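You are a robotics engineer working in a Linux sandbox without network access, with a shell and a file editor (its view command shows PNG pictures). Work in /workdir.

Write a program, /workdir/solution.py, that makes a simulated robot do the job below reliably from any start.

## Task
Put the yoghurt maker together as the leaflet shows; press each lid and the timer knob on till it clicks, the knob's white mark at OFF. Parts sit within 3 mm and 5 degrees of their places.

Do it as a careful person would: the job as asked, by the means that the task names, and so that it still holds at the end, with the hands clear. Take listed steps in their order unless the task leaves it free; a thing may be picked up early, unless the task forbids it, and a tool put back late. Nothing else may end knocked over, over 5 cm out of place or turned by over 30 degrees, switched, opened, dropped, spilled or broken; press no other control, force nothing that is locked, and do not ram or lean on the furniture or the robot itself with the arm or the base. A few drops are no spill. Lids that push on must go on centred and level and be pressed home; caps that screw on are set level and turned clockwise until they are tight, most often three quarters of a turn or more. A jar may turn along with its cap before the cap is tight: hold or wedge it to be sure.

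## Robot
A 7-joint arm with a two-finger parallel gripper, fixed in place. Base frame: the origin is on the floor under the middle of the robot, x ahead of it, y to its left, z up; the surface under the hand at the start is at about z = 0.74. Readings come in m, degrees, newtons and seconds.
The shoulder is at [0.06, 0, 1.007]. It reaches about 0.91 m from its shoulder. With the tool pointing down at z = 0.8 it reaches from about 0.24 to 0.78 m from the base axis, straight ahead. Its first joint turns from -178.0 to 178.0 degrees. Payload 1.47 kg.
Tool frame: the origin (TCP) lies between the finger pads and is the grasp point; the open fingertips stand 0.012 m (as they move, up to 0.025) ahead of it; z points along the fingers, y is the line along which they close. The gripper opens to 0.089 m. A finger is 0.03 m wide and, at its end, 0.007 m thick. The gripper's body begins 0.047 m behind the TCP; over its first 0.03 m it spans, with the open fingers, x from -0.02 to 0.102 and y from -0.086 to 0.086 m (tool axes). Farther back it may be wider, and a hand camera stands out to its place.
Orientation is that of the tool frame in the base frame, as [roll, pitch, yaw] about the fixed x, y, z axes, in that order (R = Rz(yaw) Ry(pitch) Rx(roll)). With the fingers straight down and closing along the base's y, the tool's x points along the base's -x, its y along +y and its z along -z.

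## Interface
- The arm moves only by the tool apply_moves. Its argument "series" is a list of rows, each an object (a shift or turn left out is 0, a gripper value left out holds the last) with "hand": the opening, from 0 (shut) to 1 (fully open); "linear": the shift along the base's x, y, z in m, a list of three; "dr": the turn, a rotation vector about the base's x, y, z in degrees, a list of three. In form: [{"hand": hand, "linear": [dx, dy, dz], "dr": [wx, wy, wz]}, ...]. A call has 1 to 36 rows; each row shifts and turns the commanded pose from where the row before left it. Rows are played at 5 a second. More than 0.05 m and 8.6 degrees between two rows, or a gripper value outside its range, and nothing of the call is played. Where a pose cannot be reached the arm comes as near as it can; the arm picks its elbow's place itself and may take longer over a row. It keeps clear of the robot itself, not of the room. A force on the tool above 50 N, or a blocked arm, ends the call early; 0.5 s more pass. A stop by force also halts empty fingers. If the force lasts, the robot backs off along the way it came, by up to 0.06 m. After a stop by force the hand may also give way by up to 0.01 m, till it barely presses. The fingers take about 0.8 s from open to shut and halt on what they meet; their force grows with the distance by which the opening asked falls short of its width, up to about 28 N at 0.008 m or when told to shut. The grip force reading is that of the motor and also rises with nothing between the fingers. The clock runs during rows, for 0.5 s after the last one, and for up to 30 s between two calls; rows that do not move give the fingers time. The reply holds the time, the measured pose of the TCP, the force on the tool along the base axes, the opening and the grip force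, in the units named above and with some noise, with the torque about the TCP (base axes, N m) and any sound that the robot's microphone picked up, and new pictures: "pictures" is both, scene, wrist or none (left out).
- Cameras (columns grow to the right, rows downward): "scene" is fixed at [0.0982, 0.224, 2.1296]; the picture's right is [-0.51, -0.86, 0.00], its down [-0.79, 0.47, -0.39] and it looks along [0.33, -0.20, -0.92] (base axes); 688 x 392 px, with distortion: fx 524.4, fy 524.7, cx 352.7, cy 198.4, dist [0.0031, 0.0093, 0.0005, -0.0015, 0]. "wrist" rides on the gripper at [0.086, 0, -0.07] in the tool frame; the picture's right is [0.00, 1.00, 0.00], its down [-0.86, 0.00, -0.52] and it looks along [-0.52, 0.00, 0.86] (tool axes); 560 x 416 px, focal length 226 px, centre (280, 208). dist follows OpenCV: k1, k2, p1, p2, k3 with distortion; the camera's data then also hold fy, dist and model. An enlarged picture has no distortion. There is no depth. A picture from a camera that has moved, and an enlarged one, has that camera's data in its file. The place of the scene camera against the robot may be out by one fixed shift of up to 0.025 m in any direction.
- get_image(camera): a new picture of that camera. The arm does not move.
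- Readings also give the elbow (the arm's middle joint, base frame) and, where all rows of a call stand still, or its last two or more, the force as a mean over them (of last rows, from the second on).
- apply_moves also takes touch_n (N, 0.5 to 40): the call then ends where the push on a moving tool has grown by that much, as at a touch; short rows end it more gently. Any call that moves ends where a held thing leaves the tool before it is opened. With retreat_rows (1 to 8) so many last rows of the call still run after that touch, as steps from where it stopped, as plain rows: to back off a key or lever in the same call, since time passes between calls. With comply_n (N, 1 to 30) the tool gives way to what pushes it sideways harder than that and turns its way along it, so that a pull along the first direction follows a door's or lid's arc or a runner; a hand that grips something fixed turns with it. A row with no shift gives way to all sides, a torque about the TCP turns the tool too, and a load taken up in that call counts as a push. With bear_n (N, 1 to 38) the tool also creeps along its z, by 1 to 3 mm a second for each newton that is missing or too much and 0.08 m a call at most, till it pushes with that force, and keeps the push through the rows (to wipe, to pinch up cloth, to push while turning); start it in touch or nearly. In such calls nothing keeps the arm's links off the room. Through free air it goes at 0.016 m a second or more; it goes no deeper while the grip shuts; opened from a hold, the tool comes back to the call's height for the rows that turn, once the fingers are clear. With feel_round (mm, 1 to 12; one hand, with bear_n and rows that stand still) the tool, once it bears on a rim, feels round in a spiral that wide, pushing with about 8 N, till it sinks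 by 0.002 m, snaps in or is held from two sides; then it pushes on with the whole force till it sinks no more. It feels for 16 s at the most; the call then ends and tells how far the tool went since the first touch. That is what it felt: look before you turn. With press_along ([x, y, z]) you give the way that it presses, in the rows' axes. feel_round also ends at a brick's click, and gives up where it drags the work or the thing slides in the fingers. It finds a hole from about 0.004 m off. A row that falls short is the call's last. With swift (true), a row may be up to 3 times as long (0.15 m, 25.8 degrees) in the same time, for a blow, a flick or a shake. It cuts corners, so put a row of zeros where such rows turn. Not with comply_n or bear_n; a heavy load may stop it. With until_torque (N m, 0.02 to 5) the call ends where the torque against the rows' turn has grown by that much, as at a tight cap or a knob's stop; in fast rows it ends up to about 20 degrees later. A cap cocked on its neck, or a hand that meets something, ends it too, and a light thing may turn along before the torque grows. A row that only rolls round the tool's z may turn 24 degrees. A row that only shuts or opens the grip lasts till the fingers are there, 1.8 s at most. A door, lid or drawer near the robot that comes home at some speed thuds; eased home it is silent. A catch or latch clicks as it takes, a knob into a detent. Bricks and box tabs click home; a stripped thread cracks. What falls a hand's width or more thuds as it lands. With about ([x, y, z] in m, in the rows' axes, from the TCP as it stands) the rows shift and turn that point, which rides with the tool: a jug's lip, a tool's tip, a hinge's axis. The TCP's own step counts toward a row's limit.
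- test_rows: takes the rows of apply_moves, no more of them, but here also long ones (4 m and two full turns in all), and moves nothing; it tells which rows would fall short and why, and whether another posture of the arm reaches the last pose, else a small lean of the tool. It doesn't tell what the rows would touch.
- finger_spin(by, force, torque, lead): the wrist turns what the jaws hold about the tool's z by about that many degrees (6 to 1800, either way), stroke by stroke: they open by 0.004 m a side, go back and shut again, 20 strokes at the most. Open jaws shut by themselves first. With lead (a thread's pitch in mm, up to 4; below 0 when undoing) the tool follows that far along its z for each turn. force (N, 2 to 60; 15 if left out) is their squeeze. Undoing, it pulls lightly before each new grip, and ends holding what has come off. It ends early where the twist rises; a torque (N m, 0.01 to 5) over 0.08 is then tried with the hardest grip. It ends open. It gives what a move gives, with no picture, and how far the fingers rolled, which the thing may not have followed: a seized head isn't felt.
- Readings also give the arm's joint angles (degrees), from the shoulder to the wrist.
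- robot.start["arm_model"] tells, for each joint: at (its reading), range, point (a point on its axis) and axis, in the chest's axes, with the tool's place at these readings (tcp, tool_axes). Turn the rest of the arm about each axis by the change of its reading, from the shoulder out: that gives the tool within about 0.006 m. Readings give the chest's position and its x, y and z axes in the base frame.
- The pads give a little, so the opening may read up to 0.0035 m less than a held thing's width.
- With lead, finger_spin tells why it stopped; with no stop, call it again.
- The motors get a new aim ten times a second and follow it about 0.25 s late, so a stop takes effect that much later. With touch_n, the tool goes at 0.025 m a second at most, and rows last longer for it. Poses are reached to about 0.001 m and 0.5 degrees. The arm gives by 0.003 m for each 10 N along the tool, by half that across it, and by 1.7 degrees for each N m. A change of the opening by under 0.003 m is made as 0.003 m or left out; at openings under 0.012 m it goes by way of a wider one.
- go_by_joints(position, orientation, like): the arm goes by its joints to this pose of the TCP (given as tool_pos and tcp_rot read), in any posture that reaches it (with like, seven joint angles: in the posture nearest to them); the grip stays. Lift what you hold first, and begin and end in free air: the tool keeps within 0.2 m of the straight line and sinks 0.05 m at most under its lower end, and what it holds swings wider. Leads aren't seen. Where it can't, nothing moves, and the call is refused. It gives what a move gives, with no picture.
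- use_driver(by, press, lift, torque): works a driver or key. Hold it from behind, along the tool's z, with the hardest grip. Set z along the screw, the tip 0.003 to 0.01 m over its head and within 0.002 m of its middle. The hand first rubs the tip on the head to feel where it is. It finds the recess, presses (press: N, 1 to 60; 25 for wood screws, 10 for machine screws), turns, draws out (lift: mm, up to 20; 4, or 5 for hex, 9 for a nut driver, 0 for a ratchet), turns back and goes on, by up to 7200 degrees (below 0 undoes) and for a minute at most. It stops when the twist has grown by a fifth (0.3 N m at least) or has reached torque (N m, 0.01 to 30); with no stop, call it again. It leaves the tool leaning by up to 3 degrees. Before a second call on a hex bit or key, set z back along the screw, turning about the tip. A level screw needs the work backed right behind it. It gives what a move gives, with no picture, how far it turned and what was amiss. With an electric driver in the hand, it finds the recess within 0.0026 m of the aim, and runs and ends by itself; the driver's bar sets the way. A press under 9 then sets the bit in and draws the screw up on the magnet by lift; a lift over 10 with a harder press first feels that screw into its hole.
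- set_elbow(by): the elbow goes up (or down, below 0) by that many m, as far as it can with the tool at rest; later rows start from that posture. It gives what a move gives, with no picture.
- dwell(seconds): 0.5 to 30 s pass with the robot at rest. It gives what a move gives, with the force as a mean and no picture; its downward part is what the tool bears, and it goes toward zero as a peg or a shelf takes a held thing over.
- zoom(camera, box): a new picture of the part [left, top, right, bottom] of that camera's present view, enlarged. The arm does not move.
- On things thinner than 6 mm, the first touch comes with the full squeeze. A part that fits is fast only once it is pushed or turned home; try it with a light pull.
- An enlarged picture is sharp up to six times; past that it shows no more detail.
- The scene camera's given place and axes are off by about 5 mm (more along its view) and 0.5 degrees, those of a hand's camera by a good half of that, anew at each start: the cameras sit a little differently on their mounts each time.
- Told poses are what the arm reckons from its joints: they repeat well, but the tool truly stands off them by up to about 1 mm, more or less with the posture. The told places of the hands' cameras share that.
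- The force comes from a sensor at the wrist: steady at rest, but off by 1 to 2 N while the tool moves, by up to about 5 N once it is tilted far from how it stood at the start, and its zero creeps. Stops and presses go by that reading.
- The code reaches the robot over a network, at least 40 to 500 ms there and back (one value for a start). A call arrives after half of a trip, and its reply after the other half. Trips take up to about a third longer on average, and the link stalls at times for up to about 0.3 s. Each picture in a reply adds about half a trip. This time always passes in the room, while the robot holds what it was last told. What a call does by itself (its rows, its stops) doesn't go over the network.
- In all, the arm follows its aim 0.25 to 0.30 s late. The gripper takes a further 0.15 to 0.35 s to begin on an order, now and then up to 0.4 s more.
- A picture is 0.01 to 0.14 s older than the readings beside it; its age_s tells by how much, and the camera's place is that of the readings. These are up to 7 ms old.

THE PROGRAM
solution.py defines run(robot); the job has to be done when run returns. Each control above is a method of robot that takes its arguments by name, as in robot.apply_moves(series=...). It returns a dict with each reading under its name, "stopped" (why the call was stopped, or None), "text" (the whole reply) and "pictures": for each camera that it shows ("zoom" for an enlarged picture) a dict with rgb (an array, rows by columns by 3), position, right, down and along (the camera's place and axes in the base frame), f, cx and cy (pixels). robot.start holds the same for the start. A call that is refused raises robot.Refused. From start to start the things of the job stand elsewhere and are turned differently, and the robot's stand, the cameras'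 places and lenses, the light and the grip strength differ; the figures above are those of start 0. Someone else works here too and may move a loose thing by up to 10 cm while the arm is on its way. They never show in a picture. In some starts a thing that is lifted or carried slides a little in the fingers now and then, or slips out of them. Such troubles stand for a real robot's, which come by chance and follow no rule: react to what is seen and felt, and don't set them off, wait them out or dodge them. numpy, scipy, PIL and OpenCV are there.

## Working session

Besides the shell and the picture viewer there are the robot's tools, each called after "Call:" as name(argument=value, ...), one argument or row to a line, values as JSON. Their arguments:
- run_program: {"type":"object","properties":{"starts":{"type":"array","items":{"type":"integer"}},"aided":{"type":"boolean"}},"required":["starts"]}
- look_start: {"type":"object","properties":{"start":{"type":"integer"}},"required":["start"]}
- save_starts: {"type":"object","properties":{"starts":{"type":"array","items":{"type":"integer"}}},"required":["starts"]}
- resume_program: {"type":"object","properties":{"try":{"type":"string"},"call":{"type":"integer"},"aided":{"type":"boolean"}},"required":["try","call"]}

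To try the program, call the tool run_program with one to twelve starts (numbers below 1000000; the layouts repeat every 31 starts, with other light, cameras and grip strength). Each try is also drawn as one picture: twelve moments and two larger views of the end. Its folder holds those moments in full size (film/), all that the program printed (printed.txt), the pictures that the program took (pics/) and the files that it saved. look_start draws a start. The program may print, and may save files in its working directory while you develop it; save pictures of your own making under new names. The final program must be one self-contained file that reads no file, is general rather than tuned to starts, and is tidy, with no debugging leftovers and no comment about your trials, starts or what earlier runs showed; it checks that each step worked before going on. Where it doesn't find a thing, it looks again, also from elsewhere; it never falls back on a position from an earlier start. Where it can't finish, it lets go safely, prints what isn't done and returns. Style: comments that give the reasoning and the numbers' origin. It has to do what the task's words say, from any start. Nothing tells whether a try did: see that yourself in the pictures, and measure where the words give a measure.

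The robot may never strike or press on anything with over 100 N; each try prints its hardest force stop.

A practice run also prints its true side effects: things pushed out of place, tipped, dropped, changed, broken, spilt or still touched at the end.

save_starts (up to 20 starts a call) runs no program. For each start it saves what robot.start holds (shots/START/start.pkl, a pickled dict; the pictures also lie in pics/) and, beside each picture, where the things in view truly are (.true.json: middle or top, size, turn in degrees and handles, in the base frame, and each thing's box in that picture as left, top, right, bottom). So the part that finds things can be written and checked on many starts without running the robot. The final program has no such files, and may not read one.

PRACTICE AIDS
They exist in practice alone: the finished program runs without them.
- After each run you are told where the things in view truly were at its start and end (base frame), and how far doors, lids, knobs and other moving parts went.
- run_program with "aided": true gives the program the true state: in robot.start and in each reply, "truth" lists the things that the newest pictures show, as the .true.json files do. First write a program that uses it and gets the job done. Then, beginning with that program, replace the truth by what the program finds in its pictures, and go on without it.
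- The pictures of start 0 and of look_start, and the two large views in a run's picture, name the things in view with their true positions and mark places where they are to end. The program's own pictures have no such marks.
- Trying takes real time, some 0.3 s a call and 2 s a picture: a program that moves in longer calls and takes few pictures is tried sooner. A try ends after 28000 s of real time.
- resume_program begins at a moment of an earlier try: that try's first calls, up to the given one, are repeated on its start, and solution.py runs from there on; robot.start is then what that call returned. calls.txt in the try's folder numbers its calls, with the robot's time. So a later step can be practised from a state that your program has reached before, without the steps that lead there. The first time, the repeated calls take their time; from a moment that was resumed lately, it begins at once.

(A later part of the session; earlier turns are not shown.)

```bash
cd /workdir; ls; wc -l src/*.py; cat dev/build.sh
```

```text
__pycache__
dev
pics
runs
shots
solution.py
src
src_v1
src_v2
start0
v
  249 src/a_head.py
  596 src/b_vision.py
  140 src/c_arm.py
  205 src/d_plan.py
  617 src/e_job.py
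 1807 total
#!/bin/bash
cd /workdir; cat src/[a-e]_*.py > solution.py; for f in "$@"; do cat dev/$f.py >> solution.py; done; python3 -m py_compile solution.py; date
```

```bash
cd /workdir; cat src/a_head.py src/c_arm.py
```

```text
"""Puts the yoghurt maker together in the leaflet's order.

The leaflet's steps: 1 base, 2 rack (one hole facing the timer), 3 five jars,
4 five lids, 5 dome, 6 timer knob (mark at OFF).

The hand camera does all the measuring. It is first calibrated on the base.
Parts are found by colour and then located by fitting their outlines, both on
the table and again in the fingers just before they are set in.

Lengths are in metres and angles in degrees. A pose is a 4 x 4 matrix; that of
a part has its origin in the middle of the part's foot and z up its axis.
"""
from contextlib import suppress
from dataclasses import dataclass
from functools import cache, cached_property

import cv2
import numpy as np
from scipy import ndimage
from scipy.spatial.transform import Rotation

MM = 0.001
UP = np.array([0.0, 0.0, 1.0])

# ------------------------------------------------------------------ the kit
# All sizes of the kit are measured on the parts, in calibrated close pictures.

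TABLE_GUESS = 0.74      # the task's "about"; the calibration measures it

# The base's x axis points from the bowl's middle to the timer's spindle.
RIM_RADIUS, RIM_EDGE = 109.2 * MM, 64.6 * MM
BOWL_FLOOR = 34 * MM
DOME_LEDGE = 58 * MM
DIAL_HEIGHT = 36 * MM
SPINDLE = np.array([135.15, 0, 48]) * MM    # its top
# Print on the dial: middle of the ink (x, y) and half its extent, in mm.
DIAL_WORDS = np.array([
    [134.8, -23.6, 2.5, 7.5],       # OFF
    [158.3, -0.1, 2.2, 12.0],       # HOURS
    [143.1, 21.9, 3.0, 5.0],        # 12
    [127.4, 22.0, 3.0, 5.0],        # 10
    [115.2, 11.4, 3.0, 2.0],        # 8
    [112.2, -4.15, 3.0, 2.0],       # 6
]) * MM
OFF_BEARING = -90.0     # of the word OFF, seen from the spindle, in the base's axes

# The rack's x axis points at one of its five holes.
RACK_RADIUS, RACK_TOP = 96.85 * MM, 21.2 * MM
HOLE_CIRCLE, HOLE_RADIUS = 63 * MM, 27.7 * MM
JARS = 5
LID_SEAT = 60 * MM      # a lid's foot over its jar's
KNOB_SEAT = 37.5 * MM


@dataclass(frozen=True)
class Kind:
    """One kind of loose part."""
    name: str
    count: int
    outline: tuple      # (radius, height) in mm of the round body that is fitted
    solid: tuple        # (radius, top) in mm of the cylinders that the hand must miss
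    band: tuple         # (from, to): the heights in mm between which the pads may bear
    width: float        # across that band
    tips: float         # height of the fingertips over its foot in the usual grip
    period: float       # the turn after which it looks the same; 5 stands for round

    @property
    def radius(self):
        return self.solid[0][0] * MM

    @property
    def height(self):
        return self.solid[-1][1] * MM

    @property
    def middle(self):
        """Of the body that is fitted, in the part's frame."""
        return UP * (RACK_TOP if not self.outline else (self.outline[0][1] + self.outline[-1][1]) / 2 * MM)

    @property
    def rolls(self):
        """The small parts can come to rest on their side or upside down."""
        return len(self.solid) == 1


RACK = Kind("rack", 1, (), ((97, 22), (9, 80)), (30, 78), 16 * MM, 48 * MM, 72)
JAR = Kind("jar", JARS, ((25.3, 0), (26.95, 3.4), (26.95, 54.3), (24, 70)),
           ((27, 70),), (16, 54), 54 * MM, 38 * MM, 5)
LID = Kind("lid", JARS, ((28.7, 0), (28.85, 13.2), (28.05, 14)),
           ((29.5, 14),), (1, 13), 59 * MM, 3.5 * MM, 5)
DOME = Kind("dome", 1, ((15.85, 72.3), (15.8, 94.9), (9, 98)),
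            ((103.5, 62), (95, 75), (15.5, 98)), (76, 95), 31 * MM, 79 * MM, 5)
KNOB = Kind("knob", 1, ((14.4, 0), (13.55, 17.6), (13.05, 18.5)),
            ((14.2, 19),), (1, 17), 28 * MM, 4.5 * MM, 360)
KINDS = (RACK, JAR, LID, DOME, KNOB)

# ------------------------------------------------------------------ the robot

SHOULDER = np.array([0.06, 0.0])
FULL_GAP = 88.8 * MM
# The hand camera's nominal place and its right, down and along axes (tool frame).
CAMERA_PLACE = np.array([0.0864, 0.0, -0.0695])
CAMERA_AXES = np.array([[0, 1, 0], [-0.856, 0, -0.517], [-0.517, 0, 0.856]])
CAMERA_AXES = CAMERA_AXES / np.linalg.norm(CAMERA_AXES, axis=1, keepdims=True)


class Trouble(Exception):
    """A step did not work; it may be tried again."""


# ------------------------------------------------------------------ geometry

def wrap(angle, period=360.0):
    return (angle + period / 2) % period - period / 2


def turn(vector):
    return Rotation.from_rotvec(vector, degrees=True).as_matrix()


def turn_between(new, old):
    return Rotation.from_matrix(new[:3, :3] @ old[:3, :3].T).as_rotvec(degrees=True)


def make_pose(place, axes=None):
    pose = np.eye(4)
    pose[:3, 3] = place
    if axes is not None:
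        pose[:3, :3] = axes
    return pose


def upright(place, yaw=0.0):
    return make_pose(place, turn(UP * yaw))


def shifted(pose, shift):
    return make_pose(pose[:3, 3] + shift, pose[:3, :3])


def carry(pose, points):
    """Points given in a pose's own frame, in the frame around it."""
    return np.asarray(points) @ pose[:3, :3].T + pose[:3, 3]


def heading(vector):
    return np.degrees(np.arctan2(vector[1], vector[0]))


def yaw_of(pose):
    return heading(pose[:, 0])


def lean_of(pose):
    return np.degrees(np.arccos(np.clip(pose[2, 2], -1, 1)))


def apart(a, b):
    """Horizontal distance between two poses."""
    return np.linalg.norm(a[:2, 3] - b[:2, 3])


def bearing(place):
    """Direction of a place as seen from the shoulder."""
    return heading(place[:2] - SHOULDER)


def hand_axes(yaw, tilt=0.0):
    """Fingers down, the camera on the side `yaw`; they lean to that side by `tilt`."""
    return turn(UP * yaw) @ turn([0, -tilt, 0]) @ np.diag([1.0, -1.0, -1.0])


def aimed_at(point, axes, distance):
    """The tool's pose that shows a point in the clear upper part of the hand camera's picture."""
    return make_pose(point - axes @ (CAMERA_PLACE + distance * (CAMERA_AXES[2] - 0.25 * CAMERA_AXES[1])), axes)


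def circle(count):
    angles = np.arange(count) * 2 * np.pi / count
    return np.stack([np.cos(angles), np.sin(angles), np.zeros(count)], 1)


def hull_of(kind, pose):
    """Points round the edges of a part's cylinders."""
    return carry(pose, np.concatenate([circle(24) * radius + UP * z
                                       for radius, top in kind.solid for z in (0, top)]) * MM)


def settled(kind, pose, table):
    """The pose in which a part comes to rest on the table: upright, on its side or upside down."""
    axis, middle = pose[:3, 2], carry(pose, kind.middle)
    rest = axis * ([1, 1, 0] if abs(axis[2]) < 0.7 else UP)
    axes = Rotation.align_vectors(rest, axis)[0].as_matrix() @ pose[:3, :3]
    pose = make_pose(middle - axes @ kind.middle, axes)
    return shifted(pose, UP * (table - hull_of(kind, pose)[:, 2].min()))


def on_table(kind, pose, table):
    return np.abs(hull_of(kind, pose) - hull_of(kind, settled(kind, pose, table))).max() < MM


def least_squares(residuals, start, spread, scale, rounds=5):
    """Gauss-Newton with Cauchy weights of that scale and a prior of that spread."""
    start, spread = np.asarray(start, float), np.asarray(spread, float)
    x, unit = start.copy(), np.eye(len(start))
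    for _ in range(rounds):
        r = residuals(x)
        slope = np.stack([residuals(x + e * spread * 1e-3) - r for e in unit], 1) * 1e3
        weight = 1 / (scale ** 2 + r ** 2)
        x -= spread * np.linalg.solve(slope.T @ (slope * weight[:, None]) + unit,
                                      slope.T @ (weight * r) + (x - start) / spread)
    return x


# ------------------------------------------------------------------ the hand's shape

def fingertip(gap):
    """How far the fingertips stand ahead of the TCP.

    They swing on 55 mm links; the curve agrees with touches on the table at
    four openings (12.6 mm when open, 25 mm when nearly shut).
    """
    sideways = (35.5 * MM - (FULL_GAP - gap) / 2) / (55 * MM)
    return -29.6 * MM + 55 * MM * np.sqrt(1 - sideways ** 2)


def finger_boxes(gap):
    """Boxes (low corner, high corner) round both fingers and their links."""
    tip, half = fingertip(gap) / MM, gap / 2 / MM
    left = [((-15, half, tip - 17), (15, half + 7, tip)),
            ((-15, half, tip - 36), (15, half + 14, tip - 17)),
            ((-19, half, tip - 50), (19, half + 23, tip - 36)),
            ((-20, half / 2, -100), (20, half + 42, tip - 50))]
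    return np.array(left + [np.array(box) * [1, -1, 1] for box in left]) * MM


# Camera, gripper body and wrist, generously; the task gives the camera's side.
BODY_BOXES = np.array([((20, -50, -125), (102, 50, -47)),
                       ((-40, -55, -160), (40, 55, -72)),
                       ((-48, -48, -300), (48, 48, -160))]) * MM


def box_points(box, spacing):
    """A lattice over a box's faces."""
    lines = [np.linspace(a, b, int(abs(b - a) / spacing) + 2) for a, b in zip(*box)]
    points = np.stack(np.meshgrid(*lines), -1).reshape(-1, 3)
    return points[((points == box[0]) | (points == box[1])).any(1)]


# ------------------------------------------------------------------ the arm

MAX_TWIST = 160.0       # the last joint ends at 175 degrees


def twist_of(pose):
    """The hand's turn away from "camera outward", where the last joint reads 0."""
    return wrap(yaw_of(pose) - bearing(pose[:3, 3]))


class Arm:
    """The robot's controls, with absolute poses and the latest readings."""

    def __init__(self, robot):
        self.robot = robot
        self.opening = FULL_GAP
        self.clicks = 0         # how many snaps and clicks have been heard
        self._note(robot.start)
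        # The reach, from the arm's own model: the shoulder, the two links at
        # full stretch, and the wrist's place behind and beside the TCP.
        model = robot.start["arm_model"]
        shoulder, elbow, wrist = np.array(model["point"])[[1, 3, 5]]
        self.shoulder = shoulder + robot.start["chest position"]
        self.stretch = np.linalg.norm(elbow - shoulder) + np.linalg.norm(wrist - elbow)
        lever = np.array(model["tool_axes"]) @ (np.array(model["tcp"]) - wrist)
        self.wrist_behind, self.wrist_beside = lever[2], np.hypot(lever[0], lever[1])

    def _note(self, reply):
        axes = Rotation.from_euler("xyz", reply["tcp_rot"], degrees=True).as_matrix()
        self.pose = make_pose(reply["tool_pos"], axes)
        self.gap = reply["finger_gap"]
        self.force = np.array(reply["wrist_force"])
        self.joints = reply["joint angles"]
        self.stopped = reply["stopped"]
        self.clicks += any(sound in str(reply.get("heard")) for sound in ("snap", "click"))

    def _call(self, control, **arguments):
        try:
            return getattr(self.robot, control)(**arguments)
        except self.robot.Refused as why:
            raise Trouble(f"{control} was refused: {why}") from why

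    def wrist(self, pose):
        behind = pose[:3, 3] - self.wrist_behind * pose[:3, 2]
        across = (behind - self.shoulder) * [1, 1, 0]
        across -= (across @ pose[:3, 2]) * pose[:3, 2]
        return behind - self.wrist_beside * across / np.linalg.norm(across)

    def spare_reach(self, pose):
        """How far the arm is from its full stretch, where it stalls."""
        return self.stretch - np.linalg.norm(self.wrist(pose) - self.shoulder)

    def spare_fold(self, pose):
        """The same toward the shoulder: a tilted hand folds the elbow and the wrist to their ends sooner."""
        tilt = np.degrees(np.arcsin(pose[2, 0]))
        return np.linalg.norm(self.wrist(pose)[:2] - SHOULDER) - 0.17 - 2 * MM * max(tilt, 0)

    def is_wound_up(self):
        """Near full stretch or a straight wrist, the arm's two rolling joints drift toward their ends."""
        return max(abs(self.joints[2]), abs(self.joints[4])) > 65

    def within_reach(self, pose, spare=15 * MM):
        """The pose, drawn in toward the shoulder as far as need be."""
        while self.spare_reach(pose) < spare:
            pose = shifted(pose, (self.shoulder - pose[:3, 3]) * [0.003, 0.003, 0])
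        return pose

    def play(self, steps, **stops):
        """Plays (shift, turn) rows; tells whether they all ran."""
        rows = [{"hand": float(np.clip(self.opening / FULL_GAP, 0, 1)),
                 "linear": [float(v) for v in shift], "dr": [float(v) for v in swing]}
                for shift, swing in steps]
        for first in range(0, len(rows), 36):
            self._note(self._call("apply_moves", series=rows[first:first + 36], **stops))
            if "left the tool" in str(self.stopped):
                raise Trouble("the part slipped out of the fingers")
            if self.stopped:
                return False
        return True

    def rest(self, rows=2, **stops):
        return self.play([(np.zeros(3), np.zeros(3))] * rows, **stops)

    def grip(self, opening):
        self.opening = opening
        self.rest(1)

    def shift(self, shift, step=0.02, **stops):
        count = int(np.linalg.norm(shift) / step) + 1
        return self.play([(np.asarray(shift) / count, np.zeros(3))] * count, **stops)

    def follow(self, poses):
        return self.play([((b - a)[:3, 3], turn_between(b, a)) for a, b in zip(poses, poses[1:])])

    def go(self, goal, step=0.04):
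        """A straight move; the hand turns the way round that its last joint allows."""
        start = self.pose
        sweep = (bearing(goal[:3, 3]) + twist_of(goal)) - (bearing(start[:3, 3]) + twist_of(start))
        if abs(wrap(sweep)) < 15:
            sweep = wrap(sweep)
        way = goal[:3, 3] - start[:3, 3]
        tip_over = turn_between(turn(-UP * sweep) @ goal[:3, :3], start)
        count = int(max(np.linalg.norm(way) / step, np.hypot(sweep, np.linalg.norm(tip_over)) / 7)) + 1
        # Half steps at both ends ease what is carried into and out of the move.
        shares = np.array([0.5] + [1.0] * (count - 1) + [0.5]) / count if count > 1 else np.ones(1)
        spare = min(self.spare_reach(start), self.spare_reach(goal), 15 * MM) - MM
        poses = [self.within_reach(make_pose(start[:3, 3] + way * s,
                                             turn(UP * sweep * s) @ turn(tip_over * s) @ start[:3, :3]), spare)
                 for s in np.append(0, shares.cumsum())]
        if not self.follow(poses) or np.linalg.norm(self.pose[:3, 3] - goal[:3, 3]) > 5 * MM:
            raise Trouble(f"a move ended early ({self.stopped or 'out of reach'})")

    def nudge(self, now, goal):
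        """The small move from a pose that the camera's data give, which are the finer ones."""
        way, swing = goal[:3, 3] - now[:3, 3], turn_between(goal, now)
        count = int(max(np.linalg.norm(way) / 0.01, np.linalg.norm(swing) / 4)) + 1
        self.play([(way / count, swing / count)] * count)

    def rise(self, height, step=0.03):
        """Up to that height of the TCP, coming inward if the reach requires it."""
        way = height - self.pose[2, 3]
        if way > 2 * MM:
            spare = min(self.spare_reach(self.pose), 5 * MM) - MM
            self.follow([self.within_reach(shifted(self.pose, UP * z), spare)
                         for z in np.linspace(0, way, int(way / step) + 2)])

    def unfold(self, goal):
        """Goes there by the joints, into the plain elbow-up posture."""
        angles = Rotation.from_matrix(goal[:3, :3]).as_euler("xyz", degrees=True)
        like = [bearing(goal[:3, 3]), 15, 0, 105, 0, 60 - np.degrees(np.arcsin(goal[2, 0])), -twist_of(goal)]
        self._note(self._call("go_by_joints", position=goal[:3, 3].tolist(), orientation=angles.tolist(),
                              like=[float(v) for v in like]))

    def photo(self):
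        return self._call("get_image", camera="wrist")["pictures"]["wrist"]

    def zoom(self, box):
        return self._call("zoom", camera="wrist", box=[int(round(v)) for v in box])["pictures"]["zoom"]
```

```bash
cd /workdir; cat src/d_plan.py; sed -n 1,330p src/e_job.py
```

```text
# ------------------------------------------------------------------ planning grips

OPEN_TO_TAKE = 14 * MM      # how much wider than a part the fingers come down round it
OPEN_TO_LEAVE = 8 * MM      # and leave it; there is little room between the jars
CARRY_HEIGHT = 125 * MM     # of a carried part's foot: over the base and the jars in it
LEAFLET_LEAN = 30.0         # it leans back by about 35 degrees
# Beyond these tilts the camera, or the wrist, is lower than a part on the table.
# They span just over a quarter turn, so a fallen part is stood up in one or two moves.
LEAST_TILT, MOST_TILT = -30, 64


@cache
def hand_points(gap):
    return np.concatenate([box_points(box, 8 * MM) for box in finger_boxes(gap)]
                          + [box_points(box, 16 * MM) for box in BODY_BOXES])


class Room:
    """All that stands on the table, as rings (x, y, inner, outer, top) and the leaflet's wedge."""

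    def __init__(self, arm, table, base, leaflet, parts):
        self.arm, self.table, self.base, self.leaflet = arm, table, base, leaflet
        rings = [(*base[:2, 3], 99 * MM, 110 * MM, table + 66 * MM), (*base[:2, 3], -1, 110 * MM, table + BOWL_FLOOR)]
        # The timer's box is 74 mm wide and ends 31 mm past the spindle.
        rings += [(*carry(base, [x * MM, y * MM, 0])[:2], -1, 20 * MM, table + DIAL_HEIGHT - 3 * MM)
                  for x in (112, 129, 146) for y in (-17, 0, 17)]
        for kind, pose in parts:
            for points in np.split(hull_of(kind, pose), len(kind.solid)):
                middle = points[:, :2].mean(0)
                rings.append((*middle, -1, np.linalg.norm(points[:, :2] - middle, axis=1).max(), points[:, 2].max()))
        self.rings = np.array(rings)
        # For the fingertips, or the foot of what they carry.
        self.safe_height = max(self.table + CARRY_HEIGHT, self.rings[:, 4].max() + 18 * MM)

    def clearance(self, points):
        """The distance of each point from the nearest obstacle."""
        x, y, inner, outer, top = self.rings.T
        distance = np.hypot(points[:, :1] - x, points[:, 1:2] - y)
        beside, over = np.maximum(distance - outer, inner - distance), points[:, 2:] - top
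        least = np.where((beside > 0) & (over > 0), np.hypot(beside, over), np.maximum(beside, over)).min(1)
        if self.leaflet is not None:
            middle, half = self.leaflet.mean(0), (self.leaflet[1] - self.leaflet[0]) / 2
            along = half / np.linalg.norm(half)
            back = np.array([along[1], -along[0]])
            back *= np.sign(back @ (middle - SHOULDER))
            lean = np.radians(LEAFLET_LEAN)
            ahead = (points[:, 2] - self.table) * np.sin(lean) - (points[:, :2] - middle) @ back * np.cos(lean)
            aside = np.abs((points[:, :2] - middle) @ along) - np.linalg.norm(half)
            least = np.minimum(least, np.maximum(ahead, aside))
        return least

    def hand_clearance(self, hand, gap):
        """Of the hand, the wrist and the forearm; the last two are taken as 110 mm thick."""
        wrist = self.arm.wrist(hand)
        forearm = wrist + np.linspace(0, 0.5, 12)[:, None] * (self.arm.shoulder - wrist)
        return min(self.clearance(carry(hand, hand_points(gap))).min(),
                   self.clearance(forearm).min() - 55 * MM, wrist[2] - self.table - 55 * MM)

    def merit(self, hand, gap, foot, least=2 * MM):
        """How good the hand's pose is at a part whose foot is at that height; 25 at best.

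        All obstacles reach down to the table and the hand comes straight from
        above, so only its lowest pose needs room. The unit is a mm of room: more
        than 15 gain nothing, and twist and tilt cost a little.
        """
        twist, tilt = abs(twist_of(hand)), 180 - lean_of(hand)
        spare = min([self.arm.spare_fold(hand)]
                    + [self.arm.spare_reach(shifted(hand, UP * lift)) for lift in (0, self.safe_height - foot)])
        if twist > MAX_TWIST - tilt / 2 or spare < 6 * MM:
            return -np.inf
        room_left = self.hand_clearance(hand, gap)
        if room_left < least:
            return -np.inf
        return (min(room_left, 15 * MM) + min(spare, 20 * MM) / 2) / MM - tilt / 6 - twist * (1 + tilt / 8) / 60


def grip_pose(kind, part, twist, tilt):
    """The tool's pose that holds an upright part in the usual grip.

    A tilted finger reaches down with one corner of its 30 mm wide end, so then
    that corner is brought to the part's middle instead of the finger's.
    """
    axes = hand_axes(bearing(part[:3, 3]) + twist, tilt)
    corner = 12 * MM * min(1, tilt / 25)
    height = kind.tips + (15 * MM - corner) * np.sin(np.radians(tilt))
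    return make_pose(part[:3, 3] + UP * height - axes @ [-corner, 0, fingertip(kind.width)], axes)


def plan_fitting(kind, part, goal, room, steepest):
    """The best grip that suits both ends of a move: (hand at the part, the part's spin at the goal) or None."""
    def merit(pose, twist, tilt, gap):
        return room.merit(grip_pose(kind, pose, twist, tilt), kind.width + gap, pose[2, 3])

    swing = (yaw_of(goal) - bearing(goal[:3, 3])) - (yaw_of(part) - bearing(part[:3, 3]))
    best, found = -np.inf, None
    for tilt in range(0, steepest + 1, 5):
        arrive = cache(lambda twist: merit(goal, twist, tilt, OPEN_TO_LEAVE))
        for twist in range(-160, 161, 5):
            leave = merit(part, twist, tilt, OPEN_TO_TAKE)
            for spin in np.arange(0, 360, kind.period) if leave > -np.inf else ():
                total = leave + arrive(round(wrap(twist + swing + spin)))
                if total > best:
                    best, found = total, (grip_pose(kind, part, twist, tilt), upright(np.zeros(3), spin))
        if best > 50 - (tilt + 5) / 3:      # no steeper grip can do better
            break
    return found


def put_down_tilt(axis, slack=0):
    """How a part is best put down, from its axis in the tool's frame: (quarter turns off upright, hand's tilt)."""
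    standing = 90 if abs(axis[1]) > 0.7 else np.degrees(np.arctan2(axis[0], -axis[2]))
    for quarters in (0, 1, -1, 2):
        tilt = wrap(standing + 90 * quarters)
        if LEAST_TILT - slack <= tilt <= MOST_TILT + slack:
            break
    return abs(quarters), np.clip(tilt, LEAST_TILT, MOST_TILT)


def pinches(kind, part):
    """Each way to pinch a part: closing direction, width, and the contact as points 1 mm apart (part's frame)."""
    axis = part[:3, 2]
    level = np.cross(axis, UP) if abs(axis[2]) < 0.99 else part[:3, 0]
    band = UP * np.arange(*kind.band)[:, None] * MM
    ways = [(turn(axis * roll) @ level / np.linalg.norm(level), kind.width, band) for roll in range(0, 360, 10)]
    if kind.rolls:      # one that has rolled against something may only be free at its ends
        radius = kind.width / 2 - 5 * MM
        rim = circle(int(2 * np.pi * radius / MM)) * radius + kind.middle
        ways += [(axis * sign, kind.height, rim) for sign in (1, -1)]
    return [way for way in ways if abs(way[0][2]) < 0.35]   # else one finger would lie over the other


def plan_lifting(kind, part, room, rng, failures):
    """A grip on a part in any attitude that lets it be put down as near upright as can be: (hand, width) or None.

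    After failures, chance lets other grips win than the one that was tried.
    """
    # Where the part's middle may lie on the pads, which are 30 mm wide and as long.
    lattice = np.stack(np.meshgrid(np.arange(-33, 34, 3), 0, np.arange(-24, 28, 2)), -1).reshape(-1, 3) * MM
    stem = np.concatenate([circle(16) * kind.width / 2 + UP * z for z in (0, kind.height)])
    foot, inward = hull_of(kind, part)[:, 2].min(), -turn(UP * bearing(part[:3, 3]))[:, 0]
    # A fallen part may leave no choice; the hand's boxes are generous, and it stops at a touch.
    least = 2 * MM if lean_of(part) < 1 and not failures else -min(failures, 4) * MM
    options = []
    for side, width, contact in pinches(kind, part):
        ahead = np.cross(UP, side) / np.hypot(*side[:2])
        tip, points = fingertip(width), hand_points(width)
        for tilt in range(LEAST_TILT + 2, MOST_TILT + 1, 4):
            axes = np.column_stack([ahead, side, np.cross(ahead, side)]) @ turn([0, tilt, 0])
            held = axes.T @ part[:3, :3]
            quarters, end_tilt = put_down_tilt(held[:, 2])
            places = lattice + UP * tip - held @ contact.mean(0)    # of its origin in the tool's frame
            touch = places[:, None] + contact @ held.T - UP * tip
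            overlap = ((np.abs(touch[..., 0]) < 13 * MM) & (np.abs(touch[..., 2] + 15 * MM) < 13 * MM)).sum(1)
            body = stem @ held.T
            fits = (overlap >= 4) & (places[:, 2] + body[:, 2].min() > tip - 48 * MM)   # clear of the palm
            for up in (axes[2], hand_axes(0, end_tilt)[2]):     # at both ends the part is lower than the hand
                fits &= (points @ up).min() - places @ up - (body @ up).min() > 2 * MM
            if not kind.rolls:      # and the hand keeps above the rack's disc and the dome's glass
                fits &= (points @ held[:, 2]).min() - places @ held[:, 2] > (kind.solid[-2][1] + 3) * MM
            firmness = np.where(fits, np.minimum(overlap, 16), -np.inf) - 0.2 * np.linalg.norm(
                lattice + UP * 10 * MM, axis=1) / MM
            # The firmest hold; higher and sideways ones for more room, a shallow one for more reach.
            pulls = (0 * UP, UP, 4 * UP, 2 * inward, ahead, -ahead, 3 * ahead, -3 * ahead)
            for k in {np.argmax(firmness - places @ (pull @ axes) / MM) for pull in pulls}:
                if fits[k]:
                    worth = firmness[k] - 50 * quarters - 20 * abs(side[2]) + 2 * failures * rng.normal()
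                    options.append((worth, make_pose(part[:3, 3] - axes @ places[k], axes), width))
    best, found = -np.inf, None
    for worth, hand, width in sorted(options, key=lambda option: -option[0]):
        if worth + 25 < best:
            break
        total = worth + room.merit(hand, width + OPEN_TO_TAKE, foot, least)
        if total > best and room.hand_clearance(hand, width) > least:   # the fingers reach deeper as they shut
            best, found = total, (hand, width)
    return found


def plan_putting(kind, held, width, room, margin, rng):
    """The held part's pose on a bare stretch of the table, or None. `margin`: see TopView."""
    quarters, tilt = put_down_tilt(held[:3, 2], slack=12)   # from so little off level it rocks to rest
    cells, margin = GRID[::7, ::7].reshape(-1, 2), margin[::7, ::7].ravel()
    spots = np.column_stack([cells, np.full(len(cells), room.table)])
    space, distance = room.clearance(spots) - kind.radius, np.linalg.norm(cells - SHOULDER, axis=1)
    usable = (space > 10 * MM) & (margin > kind.radius + 40 * MM) & (distance > 0.3) & (distance < 0.7)
    # Room for the next grip, far from the edge in case it rolls, off the base
    # in case that has been moved, and in reach of an upright hand.
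    off_base = np.linalg.norm(cells - room.base[:2, 3], axis=1) - kind.radius
    worth = (np.minimum(space, 0.08) / 3 + np.minimum(margin, 0.25) / 8 + np.minimum(off_base, 0.22) / 4
             - (distance - 0.6).clip(0) / 4) / MM + rng.normal(size=len(spots))
    best, found = -np.inf, None
    for k in sorted(np.flatnonzero(usable), key=lambda k: -worth[k]):
        for twist in (0, -45, 45, -90, 90) if worth[k] + 25 > best else ():
            axes = hand_axes(bearing(spots[k]) + twist, tilt) @ held[:3, :3]
            goal = make_pose(spots[k] - axes @ kind.middle, axes)
            goal = shifted(goal, UP * (room.table - hull_of(kind, goal)[:, 2].min()))
            total = worth[k] + room.merit(goal @ np.linalg.inv(held), width + OPEN_TO_TAKE, room.table)
            if quarters and total > best:   # to stand it up, the hand must come along it at an extreme tilt
                hands = [make_pose(spots[k] + UP * 25 * MM, hand_axes(heading(axes[:, 2] * sign), extreme))
                         for sign, extreme in ((1, LEAST_TILT), (-1, MOST_TILT))]
                total += max([-20] + [room.merit(hand, FULL_GAP, room.table, 10 * MM) for hand in hands]) - 25
            if total > best:
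                best, found = total, goal
    return found


# ------------------------------------------------------------------ the job

# Where the survey looks from: (x, y, height over the table, twist, tilt).
SURVEYS = ([(0.47, -0.32, 0.38, 0, 22), (0.50, 0.0, 0.38, 0, 22), (0.47, 0.32, 0.38, 0, 22)],
           [(0.50, -0.42, 0.33, -70, 10), (0.40, -0.15, 0.36, 0, 12), (0.62, 0.0, 0.33, 0, 20),
            (0.40, 0.15, 0.36, 0, 12), (0.50, 0.42, 0.33, 70, 10)])
# Per part, in mm over its seat: where it pauses for the last look (clear of what
# it could catch on), and how far short of the seat a touch still means "in".
ENTRY = {RACK: (25, 8), JAR: (32, 10), LID: (18, 4), DOME: (20, 4), KNOB: (20, 4)}
# Lids and jars have no room for a steep hand; the knob goes on beside the dome.
STEEPEST = {RACK: 60, JAR: 20, LID: 20, DOME: 60, KNOB: 40}
PRESS_LIMIT = 46.0      # push fits take up to 45 N; the robot stops at 50
MOST_ROUNDS = 20        # moves and retries for one part; turning one over takes three


class Job:
    def __init__(self, robot):
        self.arm = Arm(robot)
        self.lens = robot.start["pictures"]["wrist"]
        self.rng = np.random.default_rng(0)
        self.mount = np.zeros(6)
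        self.table = TABLE_GUESS
        self.table_colour = None
        self.base = None
        self.base_lost = True   # it must be measured anew
        self.rack = None        # its measured pose in the base's frame
        self.leaflet = None
        self.top_view = None
        self.loose = []         # (kind, pose) of what is not in place, the next to be handled first
        self.fitted = []        # (kind, pose in the base's frame) of what is in place
        self.holding = None     # the kind of part in the fingers,
        self.width = None       # its width between them,
        self.held = None        # its pose in the tool's frame,
        self.seen_held = None   # and that pose as the last free fit gave it
        self.failures = 0       # since the last part went in
        self.undone = []

    def count(self, kind):
        return sum(other is kind for other, _ in self.fitted)

    def parts(self, without=None):
        return ([(kind, pose) for kind, pose in self.loose if pose is not without]
                + [(kind, self.base @ pose) for kind, pose in self.fitted])

    def room(self, without=None):
        return Room(self.arm, self.table, self.base, self.leaflet, self.parts(without))

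    def safe_height(self):
        return self.room().safe_height

    def place_of(self, kind):
        """Where the next part of this kind belongs, in the base's frame; far holes come first."""
        if kind is RACK:
            return upright(UP * BOWL_FLOOR)
        if kind is DOME:
            return upright(UP * DOME_LEDGE)
        if kind is KNOB:
< truncated 36 characters >0], 0, KNOB_SEAT], OFF_BEARING)
        hole = hole_middles(self.rack)[(2, 3, 1, 4, 0)[self.count(kind)]]
        return upright(hole + UP * LID_SEAT * (kind is LID))

    # -------------------------------------------------------------- taking pictures

    def wide_view(self):
        return Picture(self.arm.photo(), self.mount, self.arm.gap, self.table_colour)

    def close_view(self, point, radius):
        """An enlarged picture round a point; the camera is sharp up to six times."""
        size, focal = np.array(self.lens["rgb"].shape[1::-1]), self.lens["f"]
        seen = CAMERA_AXES @ (carry(np.linalg.inv(self.arm.pose), point) - CAMERA_PLACE - self.mount[:3])
        half = size / 2 * np.clip(focal * radius / seen[2] / (size[1] / 2), 1 / 6, 1)
        middle = np.clip([self.lens["cx"], self.lens["cy"]] + focal * seen[:2] / seen[2], half, size - half)
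        data = self.arm.zoom(np.concatenate([middle - half, middle + half]))
        return Picture(data, self.mount, self.arm.gap, self.table_colour)

    def view_of(self, kind, pose, margin):
        """A picture filled by what is fitted of a part; pixels under 0.2 mm gain nothing."""
        size = np.linalg.norm(skin(kind)[0] - kind.middle, axis=1).max()
        return self.close_view(carry(pose, kind.middle), max(1.25 * size + margin, 42 * MM))

    def views_round(self, point, radius):
        """Three enlarged pictures of a point: from its one side, from beyond it, from its other side."""
        outward, room, pictures = turn(UP * bearing(point))[:, 0], self.room(), []
        self.arm.opening = FULL_GAP
        for roll, least in ((-25, 15), (0, -5), (25, 15)):
            for tilt in range(least, 61, 5):
                pose = aimed_at(point, turn(outward * roll) @ hand_axes(bearing(point), tilt), 0.3)
                pose[2, 3] = max(pose[2, 3], room.safe_height + 50 * MM)
                near = self.arm.within_reach(pose)
                if apart(near, pose) < 20 * MM and room.hand_clearance(near, FULL_GAP) > 20 * MM:
                    break
            self.travel(near)
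            pictures.append(self.close_view(point, radius))
        return pictures

    # -------------------------------------------------------------- finding things

    def calibrate(self, base, pictures):
        """Finds the camera's mount, the base and the table's height in one fit.

        Turning the hand shows the mount's sideways error, tilting it the error
        along the fingers, and the survey's wide steps its roll. Later on the
        parts hide much of the rim, so then only the base's place is fitted.
        """
        # How far off the survey may be; then the table's height, and the task's figures for the mount.
        first = self.base is None
        spread = [10 * MM, 10 * MM, 5 * MM * first, 3] + [3 * MM * first] * 3 + [0.4 * first] * 3
        self.base_lost = True
        rim, views = carry(base, [0.025, 0, RIM_EDGE]), list(pictures)
        for twist, tilt in ((125, -5), (55, 22), (-55, -5), (-125, 5)):
            self.arm.go(self.arm.within_reach(aimed_at(rim, hand_axes(bearing(rim) + twist, tilt), 0.27)))
            views += [self.close_view(rim, 0.15), self.close_view(carry(base, SPINDLE), 0.05)]
        base, mount, support, words = fit_base(views, base, self.mount, spread)
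        note("calibrate", base[:3, 3] / MM, yaw_of(base), mount[:3] / MM, mount[3:], support, words)
        if support > 0.3 and words >= 12:     # of some 40 in these pictures
            self.base, self.mount, self.table, self.base_lost = base, mount, base[2, 3], False
        for picture in pictures:
            picture.remount(self.mount)

    def survey(self, kind):
        """Looks for the base and all loose parts.

        Each second failure changes where it looks from and which part comes
        first, and makes it take fainter signs of the kind that is wanted.
        """
        attempt = self.failures // 2
        poses = [make_pose([x, y, self.table + height], hand_axes(bearing(np.array([x, y])) + twist, tilt))
                 for x, y, height, twist, tilt in SURVEYS[attempt % len(SURVEYS)]]
        if self.arm.pose[1, 3] > 0:
            poses.reverse()
        self.arm.rise(self.table + 0.34)
        self.arm.unfold(poses[0])
        self.arm.opening = FULL_GAP
        pictures = []
        for pose in poses:
            self.arm.go(pose)
            pictures.append(self.wide_view())
        if self.base is None:
            self.table_colour = np.median([p.table_colour for p in pictures], axis=0)
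        base = TopView(pictures, self.table).find_base(self.base)      # good to 4 mm
        if base is not None and (self.base_lost or apart(base, self.base) > 8 * MM):
            self.calibrate(base, pictures)
        if self.base_lost:
            raise Trouble("the base was not found")
        self.top_view = TopView(pictures, self.table)
        self.leaflet = self.top_view.find_leaflet(self.base)
        self.loose = []
        for other in KINDS:
            parts = self.top_view.find(other, other.count - self.count(other), self.base,
                                       0.15 if attempt and other is kind else 0.3)
            parts.sort(key=lambda pose: np.linalg.norm(pose[:2, 3] - SHOULDER))
            self.loose += [(other, parts[(k + attempt) % len(parts)]) for k in range(len(parts))]
        note("survey", [k.name for k, _ in self.loose])
        # What has fallen on or into the base doesn't show in the view from above, and is in the way.
        if sum(other is kind for other, _ in self.parts()) < kind.count or attempt % 2:
            stray = self.look_round(kind, carry(self.base, [0.02, 0, 0.06]), 0.16)
            if stray is not None:
                self.loose.insert(0, (kind, stray))

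    def look_round(self, kind, point, reach, part=None):
        """Seeks a part in any attitude near a point. All others of its kind are masked."""
        pictures = self.views_round(point, reach + kind.radius * (kind is not DOME))
        for other, pose in self.parts(part):
            for picture in pictures if other is kind else ():
                picture.hide(kind, pose)
        low, high = point - reach, point + reach
        low[2], high[2] = self.table + 5 * MM, np.clip(high[2] - self.table, 0.12, 0.18) + self.table
        pose = find_fallen(pictures, kind, low, high, self.table)
        audit_part(kind, pose)
        return pose

    def locate(self, kind, guess, reach, least=0.55):
        """The exact pose of a part that rests on the table near the guess, and the picture of it."""
        picture = self.view_of(kind, guess, reach)
        turns = kind is RACK or 45 < lean_of(guess) < 135
        pose, support = fit_outline([picture], kind, guess, [reach, reach, 0, 0, 0, 5 * turns], reach=reach)
        note("locate", kind.name, (pose - guess)[:3, 3] / MM, support)
        keep(picture, kind, guess, pose)
        if support < least:
            raise Trouble(f"the {kind.name} is not where it was seen")
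        return pose, picture

    def examine(self, kind, part):
        """Brings a loose part's pose up to date: at a glance if it is as expected, else from all round."""
        def marked(pose, picture):
            if kind is KNOB and lean_of(pose) < 45:
                pose = read_mark(picture, pose)
            if pose is None or right_way(picture, kind, pose) < 0:
                raise Trouble(f"the {kind.name}'s top is not seen")
            return pose

        middle = carry(part, kind.middle)
        if on_table(kind, part, self.table):
            above = upright([middle[0], middle[1], self.safe_height()])
            for tilt in range(0, 61, 5):
                hover = grip_pose(kind, above, 0, tilt)
                if self.arm.spare_reach(hover) > 12 * MM:
                    break
            self.arm.opening = FULL_GAP
            self.travel(self.arm.within_reach(hover))
            with suppress(Trouble):
                part[:] = marked(*self.locate(kind, part, 15 * MM, least=0.8))
                return
        pose = self.look_round(kind, middle, 50 * MM, part)
        if pose is None:
            raise Trouble(f"the {kind.name} is not where it was seen")
        part[:] = marked(*self.locate(kind, pose, 4 * MM)) if kind is KNOB and self.stands(kind, pose) else pose

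    def stands(self, kind, part):
        return lean_of(part) < 45 and on_table(kind, part, self.table)

    def fit_held(self, picture):
        """Between flat pads a part can only slide along them and swing about the line between them."""
        spread = [2 * MM, 0.3 * MM, 3 * MM, 0, 5, 3 * (self.holding is RACK)]
        pose, support = fit_outline([picture], self.holding, picture.tool @ self.seen_held,
                                    spread, picture.tool[:3, :3])
        keep(picture, self.holding, picture.tool @ self.seen_held, pose)
        return np.linalg.inv(picture.tool) @ pose, support

    def check_hold(self):
        """Follows the held part if it has moved in the fingers; returns the tool's pose."""
        kind = self.holding
        if self.arm.gap < self.width - 5 * MM:
            raise Trouble(f"the {kind.name} has left the fingers")
        picture = self.view_of(kind, self.arm.pose @ self.held, 8 * MM)
        seen, support = self.fit_held(picture)
        change = seen @ np.linalg.inv(self.seen_held)
        shift = np.linalg.norm(carry(seen, UP * kind.tips) - carry(self.seen_held, UP * kind.tips))
        note("hold", kind.name, shift / MM, turn_between(seen, self.seen_held), support, self.arm.gap / MM)
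        # Less than this is the fit's own scatter.
        if support > 0.8 and (shift > MM or np.linalg.norm(turn_between(change, np.eye(3))) > 3):
            note("MOVED IN HAND", (seen - self.seen_held)[:3, 3] / MM)
            self.held, self.seen_held = change @ self.held, seen
        if kind is KNOB and self.held[2, 2] < -0.7:     # sliding across the pads rolls it
            marked = read_mark(picture, picture.tool @ self.held)
            if marked is not None:
                note("mark", turn_between(np.linalg.inv(picture.tool) @ marked, self.held))
                self.held = np.linalg.inv(picture.tool) @ marked
        audit(kind, picture.tool, self.held)
        return picture.tool

    def sight_base(self):
        """Measures the base, and the rack in it, from where the hand is; returns the tool's pose.

        The arm's reckoning differs by a millimetre between postures, and the rack
        has as much play, so this is done just before each part goes in.
        """
        picture = self.close_view(carry(self.base, [0.015, 0, RIM_EDGE]), 0.135)
        if self.holding in (RACK, LID):
            picture.hide(self.holding, picture.tool @ self.held)
        for kind, pose in self.fitted:
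            if kind is LID:
                picture.hide(kind, self.base @ pose)
        if self.holding is RACK and len(outline(picture, None, self.base)[0]) < 30:
            return picture.tool
        base, support = fit_outline([picture], None, self.base, [4 * MM, 4 * MM, 1 * MM, 0, 0, 0])
        note("base", (base - self.base)[:3, 3] / MM, support)
        keep(picture, None, self.base, base)
        if support < 0.5:
            self.base_lost = True
            raise Trouble("the base is not where it was seen")
        self.base = base
        if self.holding not in (RACK, DOME):
            guess = base @ self.rack
            rack, support = fit_outline([picture], RACK, guess, [2 * MM, 2 * MM, 0.5 * MM, 0, 0, 2], reach=3 * MM)
            note("rack", (rack - guess)[:3, 3] / MM, wrap(yaw_of(rack) - yaw_of(guess)), support)
            if support < 0.5:
                raise Trouble("the rack is not where it was set")
            self.rack = np.linalg.inv(base) @ rack
        return picture.tool

    def sight_dial(self):
        """The same for the knob, from the words printed round the spindle; low down, the hand hides most."""
        picture = self.close_view(carry(self.base, SPINDLE), 0.05)
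        picture.hide(KNOB, picture.tool @ self.held)
        base, _, _, words = fit_base([picture], self.base, self.mount,
                                     [4 * MM, 4 * MM, 0.3 * MM, 1] + [0] * 6, 6 * MM)
        note("dial", (carry(base, SPINDLE) - carry(self.base, SPINDLE)) / MM, yaw_of(base) - yaw_of(self.base), words)
        if words >= 2:
            self.base = base
        elif (picture.tool @ self.held)[2, 3] > self.table + 0.1:
            self.base_lost = True
            raise Trouble("the dial is not where it was seen")
        return picture.tool

    # -------------------------------------------------------------- handling

    def travel(self, goal):
        """To a pose above the parts. Far out, the hand moves only radially, to miss the leaflet.

        A straight move that changes the tilt by much would wind the wrist up, so
        that goes by the joints; the tool may then sink by 50 mm and starts higher.
        """
        def pulled_in(pose, lift=0.0):
            way = np.append(pose[:2, 3] - SHOULDER, 0)
            pose = shifted(pose, way * min(0, 0.62 / np.linalg.norm(way) - 1) + UP * lift)
            return self.arm.within_reach(pose)

        start = self.arm.pose
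        if self.arm.is_wound_up() or abs(goal[2, 0] - start[2, 0]) > 0.6:
            self.arm.shift((pulled_in(start, 60 * MM) - start)[:3, 3], 0.03)
            self.arm.unfold(pulled_in(goal, 60 * MM))
        elif apart(start, goal) > 0.1:
            for far in (start, goal):
                if apart(far, pulled_in(far)) > 0.08:
                    self.arm.go(pulled_in(far))
        self.arm.go(goal)

    def lower(self, distance, step=5 * MM, force=5, way=UP):
        """Down till a touch; tells whether the way was free. The force's noise is 1 to 2 N."""
        return self.arm.shift(-way * distance, step, touch_n=force)

    def take(self, kind, part, hand, width):
        """Picks a part up. One that stands is measured again on the way down, in case it has been moved."""
        grip, heights = np.linalg.inv(part) @ hand, hull_of(kind, part)[:, 2]
        lift = self.safe_height() - heights.min()
        over = heights.max() + 12 * MM - carry(hand, hand_points(width))[:, 2].min()
        way = (UP - hand[2, 1] * hand[:3, 1]) / (1 - hand[2, 1] ** 2)     # upward along the pads
        stands, pose = self.stands(kind, part), part
        self.arm.opening = width + OPEN_TO_TAKE
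        self.travel(shifted(hand, way * over + UP * (lift - over)))
        if not self.lower(lift - over):
            raise Trouble("the hand met something on its way down")
        if stands:
            pose, picture = self.locate(kind, pose, 8 * MM)
            self.arm.nudge(picture.tool, shifted(pose @ grip, UP * over))
        if not self.lower(over, way=way):
            if self.arm.pose[2, 3] > hand[2, 3] + 4 * MM:
                raise Trouble(f"the fingers met something at the {kind.name}")
            self.arm.shift(UP * 2 * MM)
```

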